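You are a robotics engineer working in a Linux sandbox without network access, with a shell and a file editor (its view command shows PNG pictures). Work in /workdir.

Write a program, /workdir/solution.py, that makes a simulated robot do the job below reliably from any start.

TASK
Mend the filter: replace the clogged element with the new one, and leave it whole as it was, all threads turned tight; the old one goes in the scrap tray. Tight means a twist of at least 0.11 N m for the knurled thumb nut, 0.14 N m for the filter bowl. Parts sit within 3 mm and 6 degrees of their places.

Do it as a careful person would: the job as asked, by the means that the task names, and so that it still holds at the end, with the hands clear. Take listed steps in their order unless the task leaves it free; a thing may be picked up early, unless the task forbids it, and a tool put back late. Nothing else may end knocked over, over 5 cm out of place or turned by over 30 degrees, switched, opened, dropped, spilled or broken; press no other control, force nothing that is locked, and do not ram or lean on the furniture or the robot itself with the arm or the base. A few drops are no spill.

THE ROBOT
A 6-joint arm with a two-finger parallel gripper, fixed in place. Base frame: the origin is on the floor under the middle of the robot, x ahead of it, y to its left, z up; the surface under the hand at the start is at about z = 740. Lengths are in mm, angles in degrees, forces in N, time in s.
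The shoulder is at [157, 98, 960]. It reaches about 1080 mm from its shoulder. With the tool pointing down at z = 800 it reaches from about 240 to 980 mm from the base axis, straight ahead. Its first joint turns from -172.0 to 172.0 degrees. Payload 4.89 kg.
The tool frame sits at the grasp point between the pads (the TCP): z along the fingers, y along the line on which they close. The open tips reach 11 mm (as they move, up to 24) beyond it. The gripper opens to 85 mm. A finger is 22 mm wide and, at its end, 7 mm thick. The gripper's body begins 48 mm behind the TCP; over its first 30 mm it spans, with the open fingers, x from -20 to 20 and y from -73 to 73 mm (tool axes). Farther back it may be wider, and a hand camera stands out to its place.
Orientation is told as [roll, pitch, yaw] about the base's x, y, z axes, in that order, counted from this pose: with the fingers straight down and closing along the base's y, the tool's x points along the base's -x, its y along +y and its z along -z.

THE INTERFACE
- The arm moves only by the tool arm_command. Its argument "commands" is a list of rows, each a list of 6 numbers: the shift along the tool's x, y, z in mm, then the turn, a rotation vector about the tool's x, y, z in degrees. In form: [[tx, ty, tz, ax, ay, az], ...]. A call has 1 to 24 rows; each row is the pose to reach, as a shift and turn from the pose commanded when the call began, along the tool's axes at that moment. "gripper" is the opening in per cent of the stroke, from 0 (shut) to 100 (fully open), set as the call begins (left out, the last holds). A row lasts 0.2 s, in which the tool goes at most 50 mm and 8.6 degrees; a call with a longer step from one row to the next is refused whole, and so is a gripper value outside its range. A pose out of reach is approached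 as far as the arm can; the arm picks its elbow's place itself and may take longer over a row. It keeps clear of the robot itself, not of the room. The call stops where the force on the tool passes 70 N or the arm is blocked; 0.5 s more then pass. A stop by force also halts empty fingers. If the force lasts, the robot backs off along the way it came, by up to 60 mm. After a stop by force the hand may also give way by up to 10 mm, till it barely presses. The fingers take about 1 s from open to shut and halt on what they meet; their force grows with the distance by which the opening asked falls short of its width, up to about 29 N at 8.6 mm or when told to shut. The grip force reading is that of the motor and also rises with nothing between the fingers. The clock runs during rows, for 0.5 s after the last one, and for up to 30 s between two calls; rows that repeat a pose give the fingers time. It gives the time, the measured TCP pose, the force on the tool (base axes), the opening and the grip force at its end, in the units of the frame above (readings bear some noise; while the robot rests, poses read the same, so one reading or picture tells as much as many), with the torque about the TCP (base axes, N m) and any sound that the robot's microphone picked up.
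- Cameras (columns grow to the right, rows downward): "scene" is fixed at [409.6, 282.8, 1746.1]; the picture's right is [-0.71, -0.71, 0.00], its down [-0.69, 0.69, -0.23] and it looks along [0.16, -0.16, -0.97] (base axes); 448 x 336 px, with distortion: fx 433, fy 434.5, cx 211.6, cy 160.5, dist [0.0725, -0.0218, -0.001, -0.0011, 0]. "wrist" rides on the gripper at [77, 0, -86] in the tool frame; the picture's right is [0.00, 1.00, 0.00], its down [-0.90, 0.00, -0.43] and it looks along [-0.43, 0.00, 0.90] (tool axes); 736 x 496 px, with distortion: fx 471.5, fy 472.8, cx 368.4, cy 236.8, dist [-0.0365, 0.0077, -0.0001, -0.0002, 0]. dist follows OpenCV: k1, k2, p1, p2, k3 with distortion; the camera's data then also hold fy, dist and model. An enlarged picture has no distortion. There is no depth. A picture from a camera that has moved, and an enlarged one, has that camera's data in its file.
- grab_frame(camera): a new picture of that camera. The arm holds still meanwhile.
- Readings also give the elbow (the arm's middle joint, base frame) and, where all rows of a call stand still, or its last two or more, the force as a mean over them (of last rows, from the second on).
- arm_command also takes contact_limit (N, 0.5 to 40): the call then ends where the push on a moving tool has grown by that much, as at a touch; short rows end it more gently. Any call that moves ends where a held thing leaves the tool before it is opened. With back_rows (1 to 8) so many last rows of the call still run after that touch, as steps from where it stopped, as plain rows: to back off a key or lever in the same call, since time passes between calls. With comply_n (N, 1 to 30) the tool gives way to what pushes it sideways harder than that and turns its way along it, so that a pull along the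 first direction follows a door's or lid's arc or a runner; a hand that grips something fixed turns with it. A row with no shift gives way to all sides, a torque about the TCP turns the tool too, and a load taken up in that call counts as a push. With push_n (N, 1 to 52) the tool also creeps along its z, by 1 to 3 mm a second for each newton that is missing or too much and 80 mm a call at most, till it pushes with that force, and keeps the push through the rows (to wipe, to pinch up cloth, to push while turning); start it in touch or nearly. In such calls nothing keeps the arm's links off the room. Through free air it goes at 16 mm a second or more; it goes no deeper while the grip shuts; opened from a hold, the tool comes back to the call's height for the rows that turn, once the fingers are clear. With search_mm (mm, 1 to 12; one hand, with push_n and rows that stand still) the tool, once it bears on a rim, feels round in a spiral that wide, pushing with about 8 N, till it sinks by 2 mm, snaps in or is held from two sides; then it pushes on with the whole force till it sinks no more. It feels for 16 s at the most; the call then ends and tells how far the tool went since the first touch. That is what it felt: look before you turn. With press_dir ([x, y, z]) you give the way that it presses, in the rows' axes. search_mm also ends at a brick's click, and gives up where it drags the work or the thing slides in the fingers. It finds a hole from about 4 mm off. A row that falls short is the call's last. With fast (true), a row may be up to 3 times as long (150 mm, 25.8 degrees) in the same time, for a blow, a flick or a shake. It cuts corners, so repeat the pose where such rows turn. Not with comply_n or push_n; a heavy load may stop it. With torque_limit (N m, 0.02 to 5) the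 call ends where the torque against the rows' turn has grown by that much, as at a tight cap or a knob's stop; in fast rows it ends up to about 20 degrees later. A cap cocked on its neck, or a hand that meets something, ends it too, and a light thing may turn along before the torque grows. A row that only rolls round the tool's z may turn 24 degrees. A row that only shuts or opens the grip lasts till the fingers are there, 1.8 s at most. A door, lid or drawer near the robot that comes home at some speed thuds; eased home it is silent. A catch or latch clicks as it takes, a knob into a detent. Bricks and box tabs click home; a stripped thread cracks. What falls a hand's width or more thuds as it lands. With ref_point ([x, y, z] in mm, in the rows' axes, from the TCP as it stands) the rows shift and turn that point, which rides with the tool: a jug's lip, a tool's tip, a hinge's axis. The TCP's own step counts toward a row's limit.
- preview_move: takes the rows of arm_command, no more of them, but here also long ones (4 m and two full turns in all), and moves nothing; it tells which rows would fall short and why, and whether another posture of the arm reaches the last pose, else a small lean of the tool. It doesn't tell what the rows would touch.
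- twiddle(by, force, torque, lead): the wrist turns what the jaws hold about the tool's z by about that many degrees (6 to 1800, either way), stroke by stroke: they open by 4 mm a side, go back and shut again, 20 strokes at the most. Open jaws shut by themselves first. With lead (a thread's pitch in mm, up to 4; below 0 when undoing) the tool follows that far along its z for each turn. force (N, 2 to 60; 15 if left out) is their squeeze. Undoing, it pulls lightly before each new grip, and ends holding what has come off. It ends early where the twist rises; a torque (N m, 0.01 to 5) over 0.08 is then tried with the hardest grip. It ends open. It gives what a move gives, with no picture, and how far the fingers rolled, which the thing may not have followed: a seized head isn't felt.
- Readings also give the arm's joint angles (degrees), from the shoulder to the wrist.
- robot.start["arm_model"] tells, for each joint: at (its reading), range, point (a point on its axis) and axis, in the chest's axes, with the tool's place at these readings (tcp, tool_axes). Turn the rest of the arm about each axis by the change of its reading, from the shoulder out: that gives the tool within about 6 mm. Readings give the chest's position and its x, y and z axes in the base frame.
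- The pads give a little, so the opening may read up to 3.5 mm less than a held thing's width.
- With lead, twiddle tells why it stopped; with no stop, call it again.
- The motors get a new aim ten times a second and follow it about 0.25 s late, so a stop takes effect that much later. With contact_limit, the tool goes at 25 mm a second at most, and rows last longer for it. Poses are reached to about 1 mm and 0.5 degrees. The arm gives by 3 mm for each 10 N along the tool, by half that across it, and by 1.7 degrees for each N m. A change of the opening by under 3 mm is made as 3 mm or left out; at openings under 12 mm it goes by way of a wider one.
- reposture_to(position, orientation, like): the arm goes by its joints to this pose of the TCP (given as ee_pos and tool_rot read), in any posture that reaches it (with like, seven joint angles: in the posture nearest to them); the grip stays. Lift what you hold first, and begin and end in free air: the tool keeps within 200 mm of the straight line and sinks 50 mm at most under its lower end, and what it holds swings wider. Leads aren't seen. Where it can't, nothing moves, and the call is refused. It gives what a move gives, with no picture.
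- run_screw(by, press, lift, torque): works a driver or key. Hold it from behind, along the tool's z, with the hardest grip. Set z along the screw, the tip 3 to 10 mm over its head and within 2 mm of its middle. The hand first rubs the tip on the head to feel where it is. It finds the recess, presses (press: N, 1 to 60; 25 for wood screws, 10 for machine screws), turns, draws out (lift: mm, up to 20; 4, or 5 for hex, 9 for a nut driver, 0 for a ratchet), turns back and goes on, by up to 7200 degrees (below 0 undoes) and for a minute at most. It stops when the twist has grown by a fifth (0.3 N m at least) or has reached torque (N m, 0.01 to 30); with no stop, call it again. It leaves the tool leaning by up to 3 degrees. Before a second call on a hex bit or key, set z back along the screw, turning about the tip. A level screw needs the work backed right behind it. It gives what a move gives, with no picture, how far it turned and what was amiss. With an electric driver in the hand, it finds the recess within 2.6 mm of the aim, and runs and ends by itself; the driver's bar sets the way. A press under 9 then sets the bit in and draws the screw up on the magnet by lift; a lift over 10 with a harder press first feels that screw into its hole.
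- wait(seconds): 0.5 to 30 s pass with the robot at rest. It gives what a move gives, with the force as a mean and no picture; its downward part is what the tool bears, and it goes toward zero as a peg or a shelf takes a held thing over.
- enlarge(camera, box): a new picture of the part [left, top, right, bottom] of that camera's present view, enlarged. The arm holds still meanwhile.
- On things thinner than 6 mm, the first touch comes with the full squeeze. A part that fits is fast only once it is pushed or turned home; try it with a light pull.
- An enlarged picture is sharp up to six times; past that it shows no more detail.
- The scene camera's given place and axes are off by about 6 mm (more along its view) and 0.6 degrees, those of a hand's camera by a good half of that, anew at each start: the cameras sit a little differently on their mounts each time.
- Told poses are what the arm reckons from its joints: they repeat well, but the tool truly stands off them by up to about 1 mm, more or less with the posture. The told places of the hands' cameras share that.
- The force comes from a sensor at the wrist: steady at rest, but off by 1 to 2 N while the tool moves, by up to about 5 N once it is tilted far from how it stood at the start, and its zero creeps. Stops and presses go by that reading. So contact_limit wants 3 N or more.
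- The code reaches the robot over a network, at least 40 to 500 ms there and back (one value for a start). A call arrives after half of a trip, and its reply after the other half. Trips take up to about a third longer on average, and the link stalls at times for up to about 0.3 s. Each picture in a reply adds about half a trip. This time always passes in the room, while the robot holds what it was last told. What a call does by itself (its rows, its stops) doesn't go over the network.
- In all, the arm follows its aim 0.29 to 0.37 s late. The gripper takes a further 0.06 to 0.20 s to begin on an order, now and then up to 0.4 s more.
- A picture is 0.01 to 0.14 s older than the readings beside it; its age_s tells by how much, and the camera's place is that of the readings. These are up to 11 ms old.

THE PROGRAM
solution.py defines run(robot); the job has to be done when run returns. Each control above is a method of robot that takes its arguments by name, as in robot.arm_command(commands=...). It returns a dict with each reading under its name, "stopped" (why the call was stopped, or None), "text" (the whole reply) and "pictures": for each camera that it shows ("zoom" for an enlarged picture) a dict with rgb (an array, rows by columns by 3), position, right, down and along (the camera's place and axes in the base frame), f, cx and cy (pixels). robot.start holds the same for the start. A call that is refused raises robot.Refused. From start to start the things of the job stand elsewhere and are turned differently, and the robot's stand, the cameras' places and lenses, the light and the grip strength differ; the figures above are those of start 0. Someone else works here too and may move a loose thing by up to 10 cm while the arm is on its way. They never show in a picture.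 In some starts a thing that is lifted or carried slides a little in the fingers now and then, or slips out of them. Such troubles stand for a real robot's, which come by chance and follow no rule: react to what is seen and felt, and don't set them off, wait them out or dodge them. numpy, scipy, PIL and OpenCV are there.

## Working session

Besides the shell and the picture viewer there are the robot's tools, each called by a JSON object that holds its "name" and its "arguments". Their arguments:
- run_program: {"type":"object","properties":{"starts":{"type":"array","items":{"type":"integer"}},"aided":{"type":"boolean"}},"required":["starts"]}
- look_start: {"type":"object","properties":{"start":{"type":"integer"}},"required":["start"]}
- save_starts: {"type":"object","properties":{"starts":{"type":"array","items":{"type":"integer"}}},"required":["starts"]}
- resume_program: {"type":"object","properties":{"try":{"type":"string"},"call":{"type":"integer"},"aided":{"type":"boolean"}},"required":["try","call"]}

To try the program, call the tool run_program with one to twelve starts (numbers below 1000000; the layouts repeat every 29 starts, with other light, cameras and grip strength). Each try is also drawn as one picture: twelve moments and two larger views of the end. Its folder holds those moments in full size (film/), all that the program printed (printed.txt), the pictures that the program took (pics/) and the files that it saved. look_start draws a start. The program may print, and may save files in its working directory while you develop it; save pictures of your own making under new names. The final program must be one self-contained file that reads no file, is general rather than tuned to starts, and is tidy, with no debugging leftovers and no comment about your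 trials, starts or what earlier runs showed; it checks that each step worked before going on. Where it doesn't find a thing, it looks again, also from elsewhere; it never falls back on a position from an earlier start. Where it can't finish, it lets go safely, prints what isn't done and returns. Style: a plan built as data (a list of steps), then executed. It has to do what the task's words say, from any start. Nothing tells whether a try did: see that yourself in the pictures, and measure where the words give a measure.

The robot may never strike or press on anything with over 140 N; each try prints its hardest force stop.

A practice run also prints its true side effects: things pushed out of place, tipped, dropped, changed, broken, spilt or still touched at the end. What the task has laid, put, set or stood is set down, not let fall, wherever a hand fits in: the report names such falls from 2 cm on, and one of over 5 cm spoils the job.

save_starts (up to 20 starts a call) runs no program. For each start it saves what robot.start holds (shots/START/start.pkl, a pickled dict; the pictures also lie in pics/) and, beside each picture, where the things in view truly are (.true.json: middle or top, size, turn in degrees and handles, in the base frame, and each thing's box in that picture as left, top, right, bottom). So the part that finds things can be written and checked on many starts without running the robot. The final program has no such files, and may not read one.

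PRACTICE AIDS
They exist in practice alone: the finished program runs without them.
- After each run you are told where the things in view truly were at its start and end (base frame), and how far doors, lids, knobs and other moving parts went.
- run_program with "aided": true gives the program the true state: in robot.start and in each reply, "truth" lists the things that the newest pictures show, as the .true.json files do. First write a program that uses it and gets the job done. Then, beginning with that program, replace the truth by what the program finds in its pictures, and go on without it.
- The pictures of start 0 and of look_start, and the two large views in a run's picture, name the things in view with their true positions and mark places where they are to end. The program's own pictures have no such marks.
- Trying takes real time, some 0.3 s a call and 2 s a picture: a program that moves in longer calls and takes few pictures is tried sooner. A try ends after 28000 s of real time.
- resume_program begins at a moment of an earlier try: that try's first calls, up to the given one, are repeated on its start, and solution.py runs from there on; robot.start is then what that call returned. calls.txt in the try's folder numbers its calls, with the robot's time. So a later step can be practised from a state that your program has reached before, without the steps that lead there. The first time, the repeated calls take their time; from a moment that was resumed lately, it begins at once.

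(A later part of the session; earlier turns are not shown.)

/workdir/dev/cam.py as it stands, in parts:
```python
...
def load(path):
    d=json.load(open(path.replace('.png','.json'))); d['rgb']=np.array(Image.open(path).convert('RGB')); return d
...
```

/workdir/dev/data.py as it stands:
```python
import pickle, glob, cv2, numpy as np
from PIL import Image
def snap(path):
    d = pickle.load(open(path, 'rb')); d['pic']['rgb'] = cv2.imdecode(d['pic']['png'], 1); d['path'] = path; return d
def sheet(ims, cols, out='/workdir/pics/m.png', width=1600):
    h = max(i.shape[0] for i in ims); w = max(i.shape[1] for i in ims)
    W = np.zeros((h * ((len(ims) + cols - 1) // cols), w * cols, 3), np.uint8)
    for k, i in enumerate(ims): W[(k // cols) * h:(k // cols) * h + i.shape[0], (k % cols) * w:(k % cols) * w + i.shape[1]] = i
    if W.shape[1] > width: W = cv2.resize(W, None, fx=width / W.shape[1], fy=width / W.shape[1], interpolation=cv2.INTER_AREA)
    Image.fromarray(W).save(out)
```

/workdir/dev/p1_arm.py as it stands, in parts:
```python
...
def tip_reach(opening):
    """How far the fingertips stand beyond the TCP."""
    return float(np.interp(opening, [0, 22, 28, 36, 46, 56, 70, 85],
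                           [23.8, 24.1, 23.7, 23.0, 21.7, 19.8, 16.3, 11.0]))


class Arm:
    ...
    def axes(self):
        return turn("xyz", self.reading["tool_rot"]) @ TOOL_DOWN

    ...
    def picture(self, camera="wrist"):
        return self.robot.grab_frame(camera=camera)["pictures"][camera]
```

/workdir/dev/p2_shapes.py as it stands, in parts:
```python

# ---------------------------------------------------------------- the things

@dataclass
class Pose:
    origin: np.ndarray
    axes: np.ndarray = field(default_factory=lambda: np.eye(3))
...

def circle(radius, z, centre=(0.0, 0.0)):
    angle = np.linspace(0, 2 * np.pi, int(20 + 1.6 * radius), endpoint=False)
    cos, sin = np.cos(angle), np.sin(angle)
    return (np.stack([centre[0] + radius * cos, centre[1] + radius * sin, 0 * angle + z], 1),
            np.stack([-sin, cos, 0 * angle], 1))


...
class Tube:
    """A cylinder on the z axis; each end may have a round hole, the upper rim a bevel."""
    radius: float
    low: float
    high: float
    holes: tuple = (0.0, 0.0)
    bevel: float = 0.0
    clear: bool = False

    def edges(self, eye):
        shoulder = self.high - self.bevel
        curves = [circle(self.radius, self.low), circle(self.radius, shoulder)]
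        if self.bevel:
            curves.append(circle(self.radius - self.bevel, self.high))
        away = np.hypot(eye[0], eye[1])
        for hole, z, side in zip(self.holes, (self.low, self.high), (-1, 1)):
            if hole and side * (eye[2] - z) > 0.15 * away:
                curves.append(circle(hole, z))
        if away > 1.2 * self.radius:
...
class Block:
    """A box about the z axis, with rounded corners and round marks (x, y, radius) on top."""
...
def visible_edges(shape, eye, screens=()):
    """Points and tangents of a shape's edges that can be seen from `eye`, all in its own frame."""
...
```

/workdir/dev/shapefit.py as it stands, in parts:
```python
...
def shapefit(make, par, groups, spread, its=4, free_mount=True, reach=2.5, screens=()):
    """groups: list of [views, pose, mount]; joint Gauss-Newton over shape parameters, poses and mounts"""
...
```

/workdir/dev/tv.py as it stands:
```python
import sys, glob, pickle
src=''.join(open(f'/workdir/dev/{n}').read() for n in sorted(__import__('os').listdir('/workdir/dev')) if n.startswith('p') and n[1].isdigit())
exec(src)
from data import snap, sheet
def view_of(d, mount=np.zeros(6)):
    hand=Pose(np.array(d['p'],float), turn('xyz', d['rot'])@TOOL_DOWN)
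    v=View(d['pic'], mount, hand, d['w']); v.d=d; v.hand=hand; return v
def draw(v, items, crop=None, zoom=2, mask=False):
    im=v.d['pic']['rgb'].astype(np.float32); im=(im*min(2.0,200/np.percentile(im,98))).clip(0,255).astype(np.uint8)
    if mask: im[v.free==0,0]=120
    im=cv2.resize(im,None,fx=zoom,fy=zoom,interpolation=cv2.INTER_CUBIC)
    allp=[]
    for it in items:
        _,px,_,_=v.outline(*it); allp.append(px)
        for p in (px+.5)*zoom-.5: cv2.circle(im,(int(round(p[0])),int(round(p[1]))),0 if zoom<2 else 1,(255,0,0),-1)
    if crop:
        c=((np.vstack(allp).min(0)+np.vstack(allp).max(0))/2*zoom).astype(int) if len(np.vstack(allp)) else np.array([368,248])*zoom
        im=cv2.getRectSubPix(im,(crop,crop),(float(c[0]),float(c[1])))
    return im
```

View /workdir/pics/m.png

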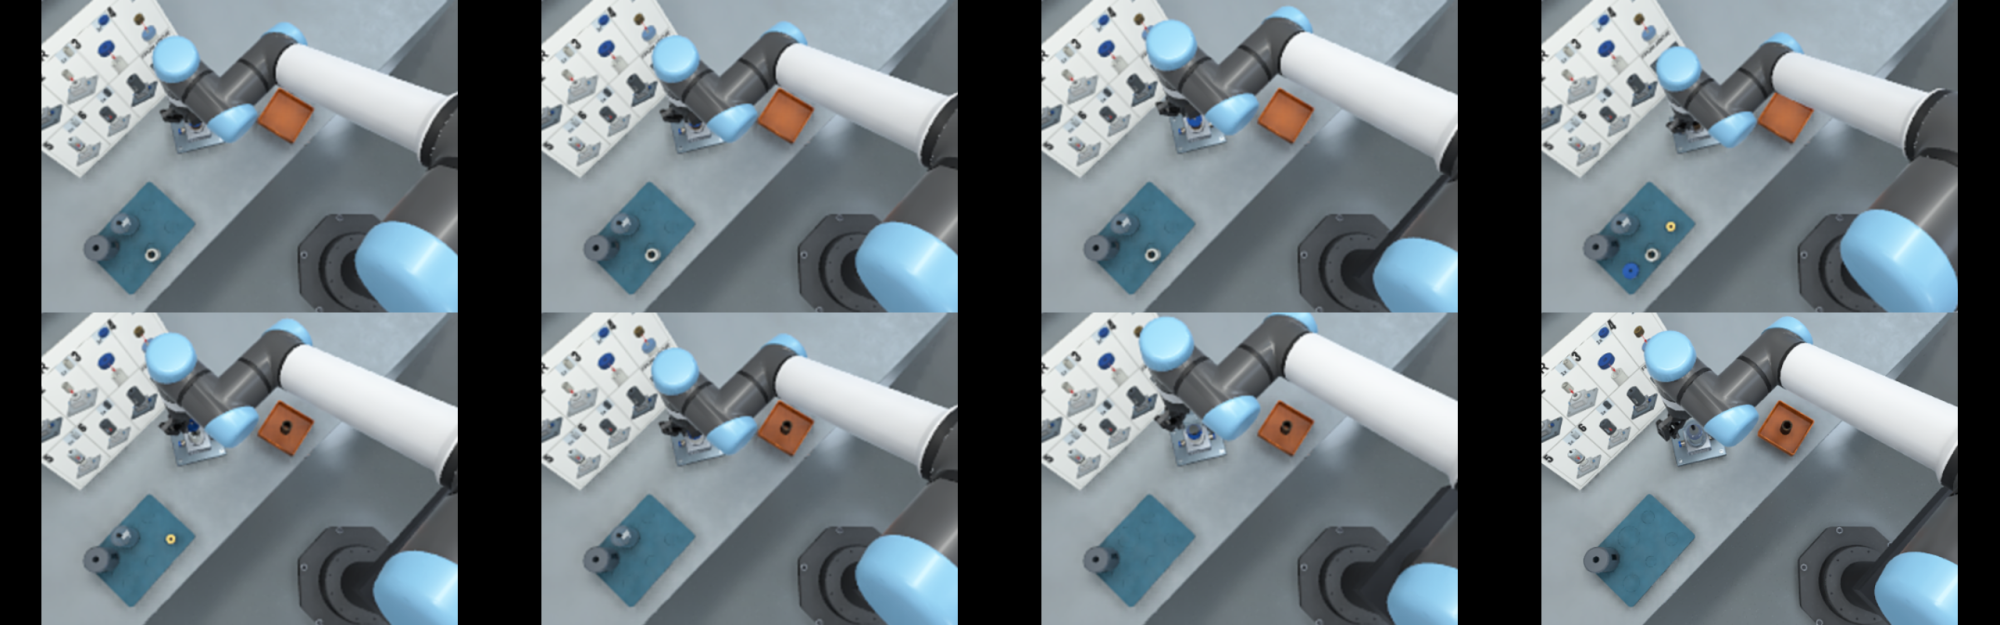

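```bash
cd /workdir/dev; python - <<'E'
import pickle,numpy as np
d=pickle.load(open('../shots/0/start.pkl','rb'))
print(d.keys()); 
import pprint; pprint.pprint(d['arm_model'],width=200); print(d['text'][:1500])
E
grep -h "joints allow" ../runs/*/printed.txt | head -3
cat > t0.py <<'E'
from tv import *
from PIL import Image
import json
ims=[]
for f,c in (('008_start0/pics/084_wrist.png',(368,330,330)),('008_start0/pics/090_wrist.png',(320,210,200)),('007_start0/pics/076_wrist.png',(368,330,330)),('008_start0/pics/106_wrist.png',(368,290,160)),('010_start0/pics/108_wrist.png',(368,300,200)),('011_start0/pics/143_wrist.png',(368,320,200))):
    im=np.array(Image.open('../runs/'+f).convert('RGB')); im=cv2.getRectSubPix(im,(c[2],c[2]),(c[0],c[1])); im=(255*(im/230.).clip(0,1)**.75).astype(np.uint8)
    ims.append(cv2.resize(im,(660,660),interpolation=cv2.INTER_CUBIC))
sheet(ims,3,width=2000)
E
python t0.py
```

```text
dict_keys(['stopped', 'text', 'clock', 'ee_pos', 'tool_rot', 'contact_force', 'torque', 'gripper_width', 'grip_force', 'joint angles', 'elbow', 'chest position', 'chest axes', 'pictures', 'arm_model'])
{'at': [-44.89, 4.53, 0.0, 97.86, 102.44, 90.02, -44.87],
 'axis': [[0.0, 0.0, 1.0], [0.7057, 0.7085, 0.0], [0.0, 0.0, 0.0], [0.7057, 0.7085, 0.0], [-0.7057, -0.7085, 0.0], [-0.7085, 0.7057, -0.001], [0.0004, -0.001, -1.0]],
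 'point': [[60.0, 0.0, 0.0], [157.4, 97.8, 0.0], [157.4, 97.8, 0.0], [88.7, -18.7, 423.7], [360.0, -288.9, 339.6], [449.6, -199.0, 339.6], [520.5, -269.6, 239.7]],
 'range': [[-170.0, 170.0], [-95.0, 112.0], [0.0, 0.0], [2.0, 164.0], [-66.0, 273.0], [-170.0, 170.0], [-175.0, 175.0]],
 'slides': [False, False, False, False, False, False, False],
 'tcp': [520.6, -269.8, 97.6],
 'tool_axes': [[-1.0, 0.0002, -0.0004], [0.0002, 1.0, -0.001], [0.0004, -0.001, -1.0]]}
clock: 0.0
ee_pos: [520.6, -269.8, 1057.5]
tool_rot: [-0.1, 0.0, 0.0]
contact_force: [0.0, 0.0, 0.0]
torque: [0.0, 0.0, 0.0]
gripper_width: 85.2
grip_force: 0.1
joint angles: [-44.9, 4.5, 0.0, 97.9, 102.4, 90.0, -44.9]
elbow: [89.1, -19.0, 1384.1]
chest position: [0.0, -0.1, 959.9]
chest axes: [[1.0, 0.0, 0.0], [0.0, 1.0, 0.0], [0.0, 0.0, 1.0]]
      ["joints allow a turn about the tool's z of: [160.0, -180.0]"]
      ["joints allow a turn about the tool's z of: [160.0, -180.0]"]
dict_keys(['stopped', 'text', 'clock', 'ee_pos', 'tool_rot', 'contact_force', 'torque', 'gripper_width', 'grip_force', 'joint angles', 'elbow', "joints allow a turn about the tool's z of", 'chest position', 'chest axes', 'truth', 'pictures']) dict_keys([])
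```

View /workdir/pics/m.png

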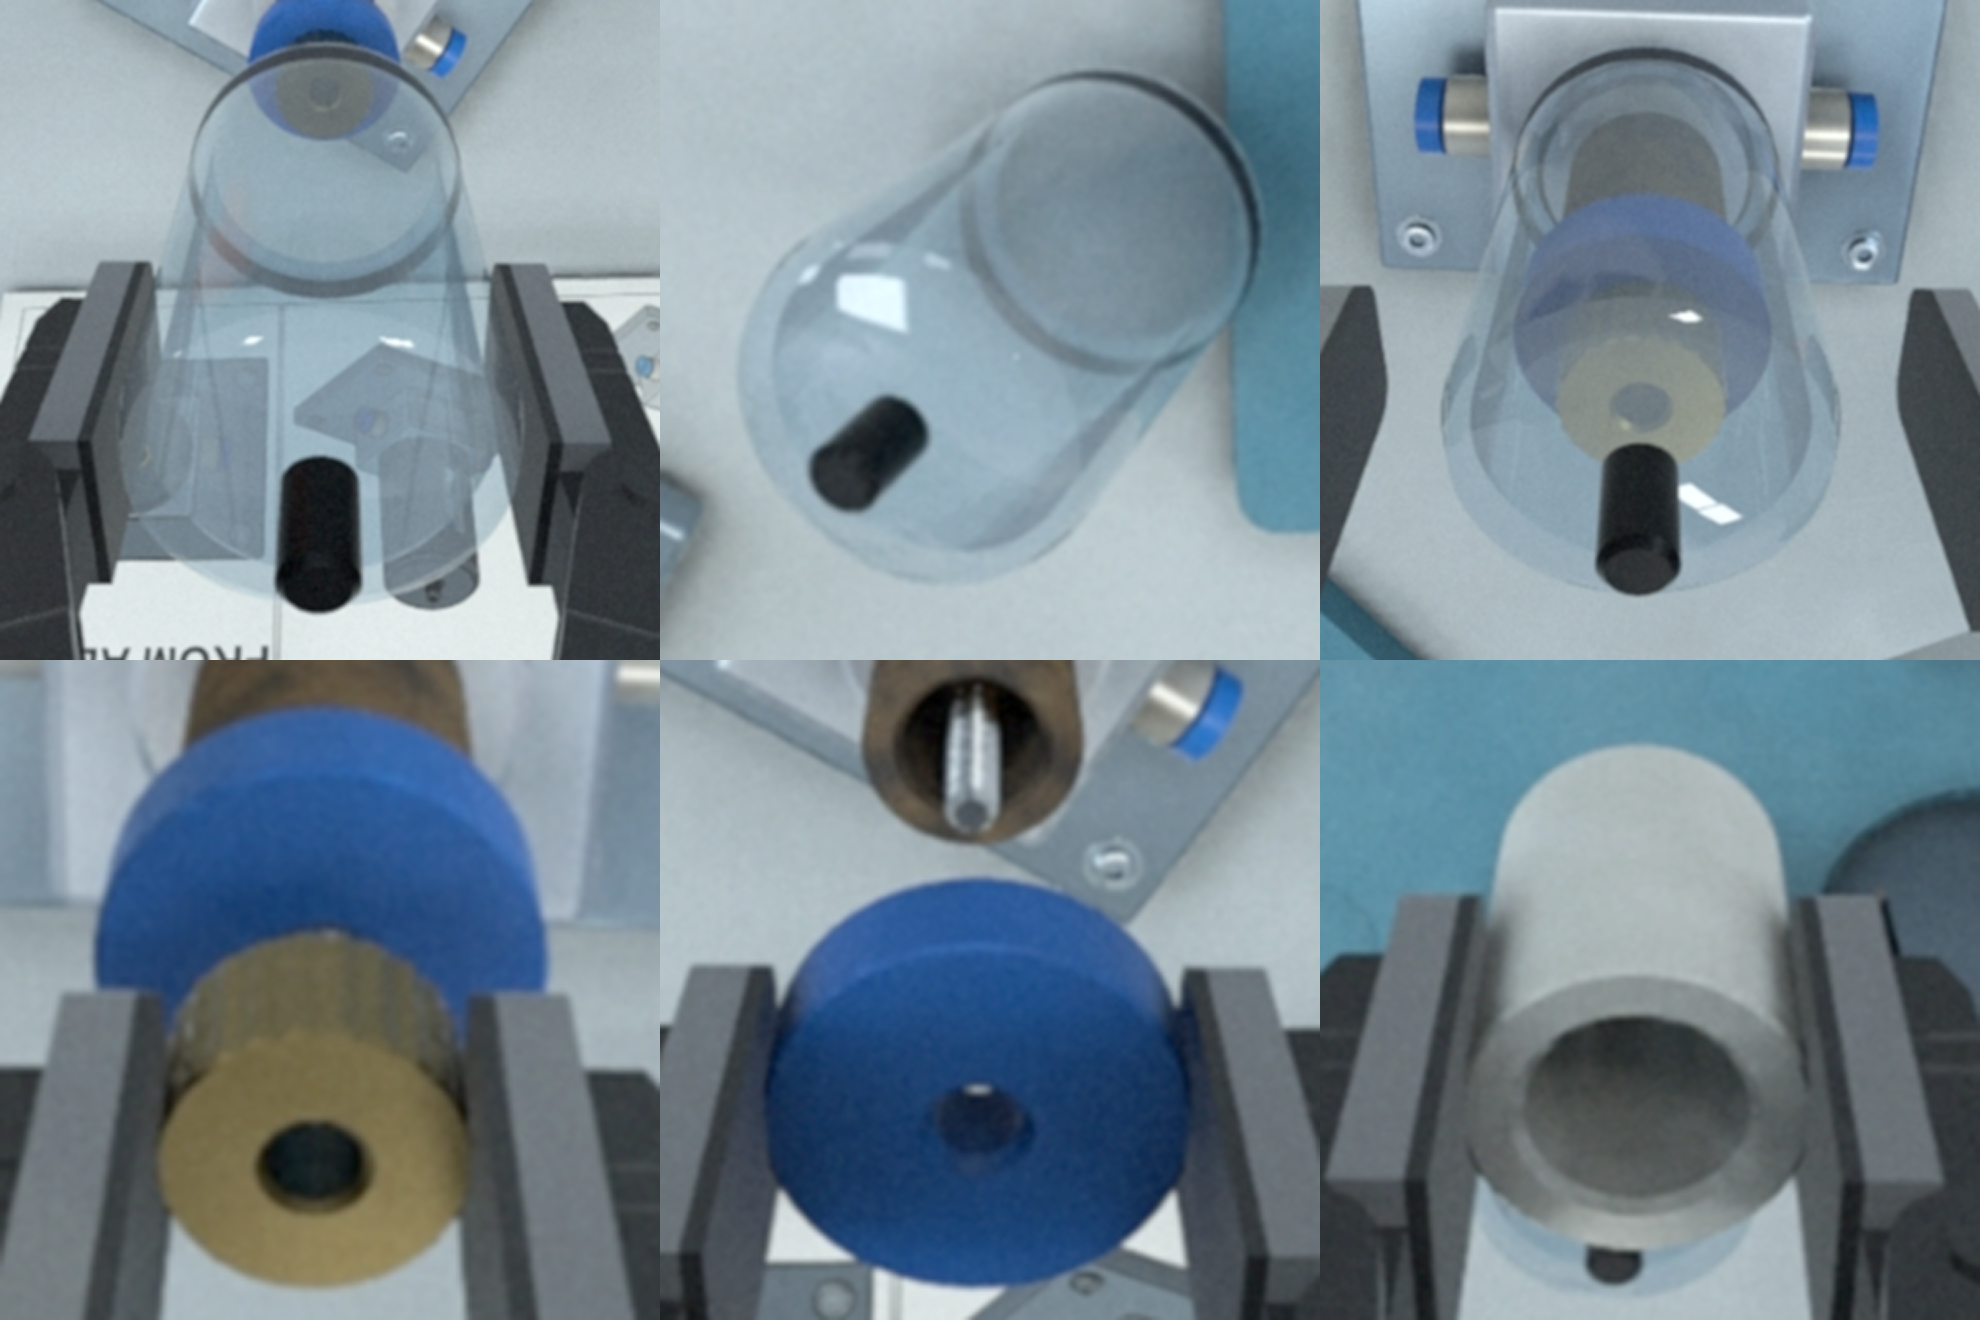

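```bash
cd /workdir/dev; cat > p0_head.py <<'E'
"""Replace the clogged element of a bowl filter.

The filter comes apart from the top (guard, bowl, thumb nut, baffle, element) onto its
service board, and goes together again the other way round. Things are found by colour in
the hand camera's pictures and measured by laying the edges of simple solids over them.
PLAN, at the end, lists the steps. Lengths are in mm, angles in degrees.
"""
import itertools
from dataclasses import dataclass, field, replace

import cv2
import numpy as np
from scipy.spatial.transform import Rotation

TABLE = 740.0
UP = np.array([0.0, 0.0, 1.0])
TOOL_DOWN = np.diag([-1.0, 1.0, -1.0])


class Trouble(Exception):
    """A step did not work out."""


class Slipped(Trouble):
    """The part in the hand is no longer there."""


# ---------------------------------------------------------------- geometry

def turn(axes, degrees):
    return Rotation.from_euler(axes, degrees, degrees=True).as_matrix()


def spin(vector):
    return Rotation.from_rotvec(vector).as_matrix()


def tool_axes(yaw, pitch=0.0):
    """Tool axes for a heading and a lean; a lean below zero lowers the hand camera."""
    return turn("yz", [pitch, yaw]) @ TOOL_DOWN


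def at_height(point, z):
    return np.array([point[0], point[1], z], float)


def flat_distance(a, b):
    return float(np.hypot(a[0] - b[0], a[1] - b[1]))


def heading(vector):
    return float(np.degrees(np.arctan2(vector[1], vector[0])))


def wrap(angle):
    return (angle + 180.0) % 360.0 - 180.0


def unit(vector):
    return vector / np.maximum(np.linalg.norm(vector, axis=-1, keepdims=True), 1e-9)


def grid(*ranges):
    return np.array(list(itertools.product(*ranges)), float)


def steps_within(reach, step):
    return step * np.arange(-(reach // step), reach // step + 1)


@dataclass
class Pose:
    origin: np.ndarray
    axes: np.ndarray = field(default_factory=lambda: np.eye(3))

    def __call__(self, points):
        return self.origin + np.asarray(points, float) @ self.axes.T

    def __matmul__(self, other):
        return Pose(self(other.origin), self.axes @ other.axes)

    def local(self, points):
        return (np.asarray(points, float) - self.origin) @ self.axes

    @property
    def inverse(self):
        return Pose(-self.origin @ self.axes, self.axes.T)

    @property
    def axis(self):
        return self.axes[:, 2]

    @property
    def tilt(self):
        return float(np.degrees(np.arccos(np.clip(self.axes[2, 2], -1, 1))))
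E
python - <<'E'
s=open('p2_shapes.py').read()
s=s[s.index('def circle'):]
s='\n\n# ---------------------------------------------------------------- the things\n\n'+s
s=s.replace('''    clear: bool = False

    def edges(self, eye):
        x, y, c = self.length / 2, self.width / 2, self.corner''','''    clear: bool = False

    def edges(self, eye):
        x, y, c = self.length / 2, self.width / 2, self.corner''')
s+='''

@dataclass(eq=False)
class Thing:
    """Something to be found. It is spotted by a patch of `colour`, `size` across, at `mark`.

    A colour is red and blue against green, and lightness, all as logarithms of their ratio
    to the table's; `tolerance` is how much each may differ.
    """
    name: str
    shape: tuple
    colour: tuple
    tolerance: tuple
    mark: tuple
    size: float

    def attitudes(self):
        """The ways in which it may rest, each with the height of its origin."""
        return [(turn("z", yaw), 0.0) for yaw in range(-180, 180, 6)]


@dataclass(eq=False)
class Part(Thing):
    """A round part of the filter, with its origin in the middle of its foot."""
    seat: float = 0.0           # height of its foot over the table when it is fitted
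    hold: float = 0.0           # height of the TCP over its foot when it is held
    pocket: tuple = ()          # its place on the board
    two_ended: bool = True      # either end may be the foot
    lead: float = 0.0           # its thread's pitch
    thread: float = 0.0         # how far above the seat its thread begins to bear
    tight: float = 0.0          # the least twist that counts as tight, N m

    @property
    def radius(self):
        return max(solid.radius for solid in self.shape)

    @property
    def height(self):
        return max(solid.high for solid in self.shape)

    def attitudes(self):
        headings = range(-90, 90 if self.two_ended else 270, 15)
        return [(np.eye(3), 0.0)] + [(turn("yz", [90, yaw]), self.radius) for yaw in headings]


POCKETS = {"guard": (-70, 40, 29.5), "bowl": (0, 40, 26), "baffle": (-70, -40, 19.5), "nut": (-5, -40, 12.5),
           "front": (65, -40, 15.5), "rear": (65, 40, 15.5)}
POCKET_DEPTH = 2.0
BLUE = dict(colour=(-0.72, 0.57, -0.7), tolerance=(0.25, 0.16, 0.5))
ELEMENT = dict(shape=(Tube(14, 0, 38, (9, 9)),), mark=(0, 0, 19), size=28, seat=56, hold=38)

HEAD = Thing("filter head", (Block(129, 99, 0, 10.5, 3, tuple((x, y, 5.5) for x in (-55, 55) for y in (-40, 40))),
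                             Block(62.5, 62.5, 10.5, 46, 4)), mark=(48, 0, 28), size=9, **BLUE)
BOARD = Thing("service board", (Block(220, 160, 0, 14, 9, tuple(POCKETS.values())),),
              (-0.43, 0.12, -0.48), (0.08, 0.05, 0.3), (0, 0, 14), 170)
TRAY = Thing("scrap tray", (Block(110, 110, 0, 25, 7),), (0.55, -0.48, -0.25), (0.12, 0.18, 0.35), (0, 0, 12), 110)
GUARD = Part("bowl guard", (Tube(28, 0, 84, (25, 7), 3),), (-0.04, 0.05, -0.65), (0.05, 0.05, 0.3), (0, 0, 42), 56,
             seat=46, hold=64, pocket=POCKETS["guard"], two_ended=False)
BOWL = Part("filter bowl", (Tube(4.4, 77, 92.5), Tube(24.3, 0, 3, clear=True), Tube(24.5, 0, 68, clear=True)),
            (-0.1, 0.08, -2.0), (0.25, 0.25, 0.5), (0, 0, 85), 10,
            seat=46, hold=66, pocket=POCKETS["bowl"], two_ended=False, lead=1.5, thread=3.9, tight=0.14)
NUT = Part("thumb nut", (Tube(11, 0, 13, (3.7, 3.7)),), (0.17, -0.48, -0.7), (0.08, 0.15, 0.7), (0, 0, 8), 22,
           seat=105, hold=27, pocket=POCKETS["nut"], lead=1.0, thread=6.2, tight=0.11)
BAFFLE = Part("baffle", (Tube(18, 0, 11, (3.8, 3.8)),), mark=(0, 0, 8), size=36,
              seat=94, hold=26, pocket=POCKETS["baffle"], **BLUE)
OLD = Part("clogged element", colour=(0.22, -0.26, -1.0), tolerance=(0.1, 0.1, 0.5), **ELEMENT)
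NEW = Part("new element", colour=(0.025, -0.05, 0.25), tolerance=(0.035, 0.035, 0.25),
           pocket=POCKETS["front"], **ELEMENT)


def stacked(parts):
    """The solids of parts that are fitted, in the head's frame."""
    return tuple(replace(solid, low=solid.low + part.seat, high=solid.high + part.seat)
                 for part in parts for solid in part.shape)
'''
open('p2_shapes.py','w').write(s)
E
cat > p3_vision.py <<'E'


# ---------------------------------------------------------------- seeing

MOUNT_SPREAD = np.array([3.0, 3.0, 3.0, 0.006, 0.006, 0.006])


def finger_boxes(opening):
    """The fingers and their links as boxes in the tool frame: the ranges of x, y and z."""
    tip, half = tip_reach(opening), opening / 2
    return [((-x, x), (side * inner, side * outer), (back, front))
            for side in (-1, 1)
            for x, inner, outer, back, front in ((11, half, half + 8, tip - 19, tip),
                                                 (11, half, half + 15, tip - 38, tip - 19),
                                                 (18, half, half + 27, tip - 52, tip - 38),
                                                 (20, half + 4, min(half + 42, 73), -48, tip - 52))]


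class View:
    """A picture with its camera; `mount` corrects how the camera sits (3 shifts, 3 turns)."""

    def __init__(self, picture, mount, hand, opening):
        self.told = Pose(np.array(picture["position"], float),
                         np.array([picture["right"], picture["down"], picture["along"]], float).T)
        self.hand = hand
        self.set_mount(mount)
        self.focus = np.array([picture["f"], picture.get("fy", picture["f"])])
        self.centre = np.array([picture["cx"], picture["cy"]])
        self.lens = np.array(picture.get("dist", np.zeros(5)), float)
        self.rgb = cv2.GaussianBlur(picture["rgb"].astype(np.float32), (0, 0), 0.9)
        self.tone = np.sqrt(self.rgb + 8.0)
        dx, dy = (cv2.Sobel(self.tone, cv2.CV_32F, *order, scale=0.125) for order in ((1, 0), (0, 1)))
        self.tensor = np.dstack([(dx * dx).sum(2), (dx * dy).sum(2), (dy * dy).sum(2)])
        self.noise = max(float(np.median(self.tensor[..., 0] + self.tensor[..., 2])), 1e-3)
        self.free = np.ones(self.rgb.shape[:2], np.uint8)
        for box in finger_boxes(opening):
            self.hide(hand(grid(*box)))

    def set_mount(self, mount):
        self.camera = Pose(self.told(mount[:3]), self.told.axes @ spin(mount[3:]))

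    def hide(self, corners):
        hull = cv2.convexHull(self.pixels(corners).round().astype(np.int32))
        cv2.fillConvexPoly(self.free, hull, 0)
        cv2.polylines(self.free, [hull], True, 0, 9)

    def pixels(self, points):
        local = self.camera.local(points)
        flat = np.clip(local[..., :2] / np.maximum(local[..., 2:], 1.0), -1.5, 1.5)
        x, y = flat[..., 0], flat[..., 1]
        k1, k2, p1, p2, k3 = self.lens
        r = x * x + y * y
        scale = 1 + r * (k1 + r * (k2 + r * k3))
        bent = np.stack([x * scale + 2 * p1 * x * y + p2 * (r + 2 * x * x),
                         y * scale + p1 * (r + 2 * y * y) + 2 * p2 * x * y], -1)
        return bent * self.focus + self.centre

    def along_sight(self, point, z):
        """Where the line of sight through a point meets the height z."""
        ray = point - self.camera.origin
        return self.camera.origin + ray * (z - self.camera.origin[2]) / ray[2]

    def scale_at(self, point):
        """Pixels per mm."""
        return self.focus[0] / max(self.camera.local(point)[2], 1.0)

    @staticmethod
    def sample(image, pixels):
        places = pixels.astype(np.float32).reshape(-1, pixels.shape[-2], 2)
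        found = cv2.remap(image, places, None, cv2.INTER_LINEAR, borderMode=cv2.BORDER_CONSTANT)
        return found.reshape(pixels.shape[:-1] + image.shape[2:])

    def shows(self, points):
        pixels = self.pixels(points)
        inside = ((pixels > 3) & (pixels < np.array(self.free.shape[::-1]) - 4)).all(-1)
        return inside & (self.sample(self.free, pixels) > 0)

    def outline(self, shape, pose, screens=()):
        """Visible edge points, their pixels and normals there, and the share that is in the picture."""
        points, tangents = visible_edges(shape, pose.local(self.camera.origin), screens)
        points, tangents = pose(points), tangents @ pose.axes.T
        shown = self.shows(points)
        points, tangents = points[shown], tangents[shown]
        pixels = self.pixels(points)
        normals = unit(self.pixels(points + 0.1 * tangents) - pixels)[:, ::-1] * [1, -1]
        return points, pixels, normals, float(shown.mean())

    def edge_support(self, pixels, normals, tensor):
        """From 0 to 1: how clearly an edge runs through each pixel across its normal."""
        xx, xy, yy = np.moveaxis(self.sample(tensor, pixels), -1, 0)
        nx, ny = normals.T
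        across = nx * nx * xx + 2 * nx * ny * xy + ny * ny * yy
        return (across / (xx + yy + 4 * self.noise)).clip(0, 1) ** 2

    def nearest_edges(self, pixels, normals, reach):
        """Offset along each normal to the likeliest edge within reach, and its weight."""
        steps = np.arange(-reach - 1.0, reach + 1.01, 0.5)
        tones = self.sample(self.tone, pixels[:, None] + steps[:, None] * normals[:, None])
        energy = ((tones[:, 2:] - tones[:, :-2]) ** 2).sum(2)
        steps = steps[1:-1]
        peaks = (energy[:, 1:-1] >= energy[:, :-2]) & (energy[:, 1:-1] > energy[:, 2:])
        merit = peaks * energy[:, 1:-1] ** 0.25 * np.exp(-0.7 * (steps[1:-1] / reach) ** 2)
        best = merit.argmax(1) + 1
        before, peak, after = (np.sqrt(energy[np.arange(len(best)), best + k]) for k in (-1, 0, 1))
        nudge = 0.25 * (before - after) / np.minimum(before - 2 * peak + after, -1e-9)
        weight = peaks.any(1) * peak ** 2 / (peak ** 2 + 8 * self.noise)
        return steps[best] + nudge.clip(-0.5, 0.5), weight

    def match(self, shape, pose, screens=()):
        """From 0 to 1: how well the shape's edges show in the picture."""
        _, pixels, normals, share = self.outline(shape, pose, screens)
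        if share < 0.25:
            return 0.0
        return float(self.edge_support(pixels, normals, self.tensor).mean()) * min(1.0, share / 0.5)

    def likeness(self, thing, points, table_colour):
        """From 0 to 1: how much the picture has the thing's colour at these points."""
        ratio = np.log((self.sample(self.rgb, self.pixels(points)) + 6) / (table_colour + 6))
        colour = np.stack([ratio[..., 0] - ratio[..., 1], ratio[..., 2] - ratio[..., 1], ratio.mean(-1)], -1)
        return np.exp(-0.5 * (((colour - thing.colour) / thing.tolerance) ** 2).mean(-1) * 2) * self.shows(points)

    def patches(self, thing, table_colour, count):
        """The places on the table that look most like the thing's mark."""
        middle = self.along_sight(self.camera([0, 0, 1]), TABLE + 20)
        half = 0.9 * np.linalg.norm(middle - self.camera.origin)
        spacing = max(thing.size / 12, half / 200)
        steps = steps_within(half, spacing)
        plan = middle + np.stack(np.broadcast_arrays(steps[:, None], steps, 0.0), -1)
        likeness = self.likeness(thing, plan, table_colour).astype(np.float32)
        blur = thing.size / spacing / 3
        peaks = cv2.GaussianBlur(likeness, (0, 0), blur) - cv2.GaussianBlur(likeness, (0, 0), 3 * blur)
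        tops = (peaks >= cv2.dilate(peaks, np.ones((2 * int(2 * blur) + 1,) * 2))) & (peaks > 0.05)
        return plan[tops][np.argsort(-peaks[tops])[:count]]

    def scan(self, shape, poses, reach, step, screens=()):
        """Shift each pose over a grid (`reach` along its own axes); the three that suit the edges best."""
        shifts = grid(*(steps_within(most, step) for most in reach))
        blur = 0.3 * step * self.scale_at(poses[0].origin)
        tensor = cv2.GaussianBlur(self.tensor * self.free[..., None], (0, 0), blur)
        found = []
        for pose in poses:
            points, _, normals, share = self.outline(shape, pose, screens)
            if share > 0.2:
                some = slice(None, None, len(points) // 130 + 1)
                pixels = self.pixels(points[some] + (shifts @ pose.axes.T)[:, None])
                scores = self.edge_support(pixels, normals[some], tensor).mean(1)
                found.append((scores.max(), Pose(pose(shifts[scores.argmax()]), pose.axes)))
        return [pose for _, pose in sorted(found, key=lambda item: -item[0])[:3]]


def fit(shape, start, views, spread, reaches=(6, 4, 2.5, 2), screens=(), mount=None):
    """Move a shape till its edges lie on those of the pictures.

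    `spread` tells how far it may be from `start`: mm along and degrees about its own axes.
    If `mount` is given, the camera's mounting is fitted too, in place.
    """
    spread = np.r_[spread[:3], np.radians(spread[3:]), MOUNT_SPREAD * (mount is not None)]
    stiffness = np.diag(1 / np.maximum(spread, 1e-6) ** 2)
    pose, own = start, start.axes
    for reach in reaches:
        rows, gaps, weights = [], [], []
        for view in views:
            points, pixels, normals, _ = view.outline(shape, pose, screens)
            if len(points) < 8:
                continue
            gap, weight = view.nearest_edges(pixels, normals, reach)
            pull = np.stack([((view.pixels(points + 0.1 * axis) - pixels) * normals).sum(1) * 10
                             for axis in np.eye(3)], 1)
            camera = view.camera
            rows.append(np.hstack([pull @ own, np.cross(points - pose.origin, pull) @ own, -pull @ camera.axes,
                                   -np.cross(points - camera.origin, pull) @ camera.axes]))
            gaps.append(gap)
            weights.append(weight)
        if not rows:
            break
        rows, gaps, weights = np.vstack(rows), np.concatenate(gaps), np.concatenate(weights)
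        moved = np.r_[start.local(pose.origin), Rotation.from_matrix(own.T @ pose.axes).as_rotvec(),
                      np.zeros(6) if mount is None else mount]
        change = np.zeros(12)
        for tolerance in (reach, reach / 2, reach / 3, reach / 4):
            trusted = rows.T * (0.5 * weights / (1 + ((gaps - rows @ change) / tolerance) ** 2) ** 2)
            change = np.linalg.solve(trusted @ rows + stiffness, trusted @ gaps - stiffness @ moved)
        pose = Pose(pose.origin + own @ change[:3], spin(own @ change[3:6]) @ pose.axes)
        if mount is not None:
            mount += change[6:]
            for view in views:
                view.set_mount(mount)
    return pose
E
sed -i 's/v=View(d\[.pic.\], mount, hand, d\[.w.\]); v.d=d; v.hand=hand; return v/v=View(d["pic"], mount, hand, d["w"]); v.d=d; return v/' tv.py
cat > t4.py <<'E'
from tv import *
for r in sorted(glob.glob('../runs/01[45]*')):
    ds=[snap(f) for f in sorted(glob.glob(r+'/snap*filter*'))]
    t=ds[0]['T']['filter head']; vs=[view_of(d) for d in ds]
    p0=Pose(at_height(t['centre'],740),turn('z',t['yaw'])); m=np.zeros(6)
    sh=HEAD.shape+stacked([GUARD])+stacked([BOWL])[:1]
    p=fit(sh,p0,vs,[5,5,0,0,0,5],(14,10,7,4,2.5,2,2,2),mount=m)
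    print(r[-8:],np.round(p.origin-p0.origin,1)[:2],np.round(m*[1,1,1,57.3,57.3,57.3],2),[round(v.match(sh,p),2) for v in vs], end=' | ')
    for v in vs:
        q=fit(HEAD.shape,p,[v],[5,5,0,0,0,5],screens=stacked([GUARD])); print(np.round((q.origin-p.origin)@v.hand.axes,1)[:2],end=' ')
    print()
    pickle.dump(m,open(r+'/mount.pkl','wb'))
E
python t4.py
```

```text
4_start0 [ 0.1 -0.7] [ 0.56 -1.86 -6.16 -0.15  0.21 -0.24] [0.76, 0.78, 0.76, 0.79] | [ 0.5 -0.1] [-0.1  0.2] [-0.2  0.4] [-0.2 -0.4] 
5_start1 [-0.5 -0. ] [-1.    1.08 -3.58  0.32 -0.14 -0.15] [0.79, 0.79, 0.77, 0.76] | [ 0.3 -0.1] [-0.1 -0.4] [-0.3  0.3] [-0.6  0.1] 
_start10 [-0.1  0. ] [ 2.09  1.63  2.05  0.48  0.11 -0.11] [0.81, 0.79, 0.79, 0.77] | [-0.5 -0.4] [-0.1  0.3] [-0.  -0.1] [-0.5 -0.3] 
_start13 [-0.4  0.3] [ 2.56  2.4  -0.81  0.51  0.29  0.06] [0.84, 0.79, 0.79, 0.77] | [0.2 0.1] [-0.2  0. ] [-0.1  0.1] [0.1 0.3] 
_start14 [ 0.7 -0.1] [-0.6   1.72  4.27  0.47 -0.11 -0.04] [0.87, 0.85, 0.79, 0.84] | [ 0.2 -0.2] [-0.2  0.1] [-0.1  0.2] [-0.7 -0.2] 
_start15 [0.3 0.7] [-1.    0.73 -4.83  0.41 -0.29  0.32] [0.86, 0.83, 0.82, 0.83] | [0.2 0.1] [-0.2  0.1] [-0.5 -0.1] [-0.1 -0.1] 
_start17 [-0.2  0.4] [-1.15  5.91 -8.08 -0.08  0.03  0.09] [0.81, 0.79, 0.78, 0.8] | [ 0.2 -0.2] [-0.2 -0.6] [-0.3  0.1] [-0.2  0.2] 
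_start21 [0.7 0.3] [-1.03 -2.45 -3.07  0.38 -0.09 -0.11] [0.86, 0.85, 0.82, 0.83] | [ 0.2 -0. ] [-0.2  0.1] [-0.1  0.3] [-0.4 -0.1] 
_start24 [ 0.  -0.2] [-1.81 -0.4   0.08  0.62  0.02 -0.11] [0.82, 0.86, 0.84, 0.82] | [ 0.3 -0.4] [-0.2  0.2] [-0.1  0.3] [-0.2 -0.4] 
5_start3 [-0.2 -0.3] [-2.77  1.06  3.67  0.29 -0.03  0.11] [0.84, 0.86, 0.87, 0.83] | [0.2 0. ] [-0.1 -0.1] [-0.   0.1] [-0.2  0. ] 
5_start4 [0.6 0.6] [ 1.51  0.84 -4.75  0.4   0.07 -0.01] [0.86, 0.85, 0.84, 0.83] | [0.  0.2] [-0.1 -0.1] [-0.2 -0.2] [-0.1  0.2] 
5_start7 [-0.3  1.8] [-0.04  0.64 -0.54  0.55  0.16  0.29] [0.83, 0.77, 0.77, 0.8] | [0.4 0.3] [ 0.1 -0.2] [-0.4  0.6] [-0.1 -0.3] 
5_start9 [ 0.5 -0.4] [-0.44  2.81 -1.1   0.56 -0.18 -0.19] [0.85, 0.81, 0.82, 0.81] | [0.4 0.2] [-0.2 -0.3] [0.1 0.1] [-0.6  0.2] 
```

```bash
cd /workdir/dev; cat > t2.py <<'E'
from shapefit import *
import sys
def make(L,W,pz,sx,sy,sr,bl,kz):
    return (Block(L,W,0,pz,3,tuple((a*sx,b*sy,sr) for a in(-1,1) for b in(-1,1))),Block(bl,bl,pz,46,4),Tube(28,46,130,(0,7),3),Tube(4.4,123,kz))
par=dict(L=127.5,W=97.5,pz=12,sx=54.3,sy=39.3,sr=5.4,bl=62,kz=138)
groups=[]
for r in sorted(glob.glob('../runs/01[45]*')):
    ds=[snap(f) for f in sorted(glob.glob(r+'/snap*filter*'))]
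    t=ds[0]['T']['filter head']; vs=[view_of(d) for d in ds]
    p0=Pose(at_height(t['centre'],740),turn('z',t['yaw'])); m=np.zeros(6)
    p=fit(make(**par),p0,vs,[5,5,0,0,0,5],(14,10,7,4,2.5,2,2),mount=m)
    groups.append([vs,p,m])
par=shapefit(make,par,groups,[5,5,0,0,0,5],12)
ims=[]
for vs,p,m in groups[1:6:4]: ims+=[draw(v,[(make(**par),p)],990,3) for v in vs[1::2]]
sheet(ims,2,width=1600)
E
python t2.py
```

```text
{'L': 127.33, 'W': 97.27, 'pz': 12.42, 'sx': 54.21, 'sy': 39.26, 'sr': 5.32, 'bl': 61.59, 'kz': 137.84} 0.287 [-0.19 -0.06 -1.37 -0.01 -0.01  0.03]
{'L': 127.32, 'W': 97.26, 'pz': 12.41, 'sx': 54.22, 'sy': 39.27, 'sr': 5.27, 'bl': 61.35, 'kz': 137.82} 0.291 [-0.19 -0.25 -1.32 -0.07 -0.01  0.03]
{'L': 127.34, 'W': 97.27, 'pz': 12.3, 'sx': 54.26, 'sy': 39.29, 'sr': 5.22, 'bl': 61.17, 'kz': 137.81} 0.292 [-0.19 -0.3  -1.32 -0.09 -0.01  0.03]
{'L': 127.37, 'W': 97.29, 'pz': 12.17, 'sx': 54.3, 'sy': 39.32, 'sr': 5.18, 'bl': 61.02, 'kz': 137.8} 0.293 [-0.19 -0.31 -1.32 -0.09 -0.01  0.03]
{'L': 127.4, 'W': 97.32, 'pz': 12.05, 'sx': 54.36, 'sy': 39.35, 'sr': 5.14, 'bl': 60.9, 'kz': 137.81} 0.293 [-0.19 -0.3  -1.31 -0.08 -0.01  0.03]
{'L': 127.43, 'W': 97.34, 'pz': 11.92, 'sx': 54.43, 'sy': 39.39, 'sr': 5.09, 'bl': 60.8, 'kz': 137.8} 0.294 [-0.19 -0.29 -1.31 -0.08 -0.01  0.02]
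{'L': 127.46, 'W': 97.35, 'pz': 11.81, 'sx': 54.52, 'sy': 39.42, 'sr': 5.03, 'bl': 60.72, 'kz': 137.8} 0.294 [-0.19 -0.28 -1.3  -0.08 -0.01  0.03]
{'L': 127.48, 'W': 97.37, 'pz': 11.71, 'sx': 54.62, 'sy': 39.47, 'sr': 4.96, 'bl': 60.65, 'kz': 137.81} 0.296 [-0.19 -0.27 -1.29 -0.07 -0.01  0.02]
{'L': 127.49, 'W': 97.38, 'pz': 11.65, 'sx': 54.7, 'sy': 39.51, 'sr': 4.91, 'bl': 60.6, 'kz': 137.81} 0.296 [-0.2  -0.25 -1.29 -0.07 -0.01  0.02]
{'L': 127.49, 'W': 97.39, 'pz': 11.64, 'sx': 54.76, 'sy': 39.54, 'sr': 4.88, 'bl': 60.56, 'kz': 137.81} 0.297 [-0.2  -0.23 -1.29 -0.06 -0.01  0.02]
{'L': 127.49, 'W': 97.39, 'pz': 11.65, 'sx': 54.79, 'sy': 39.56, 'sr': 4.85, 'bl': 60.53, 'kz': 137.81} 0.296 [-0.2  -0.22 -1.3  -0.06 -0.01  0.01]
{'L': 127.49, 'W': 97.39, 'pz': 11.66, 'sx': 54.81, 'sy': 39.57, 'sr': 4.84, 'bl': 60.51, 'kz': 137.81} 0.296 [-0.2  -0.22 -1.3  -0.06 -0.01  0.01]
```

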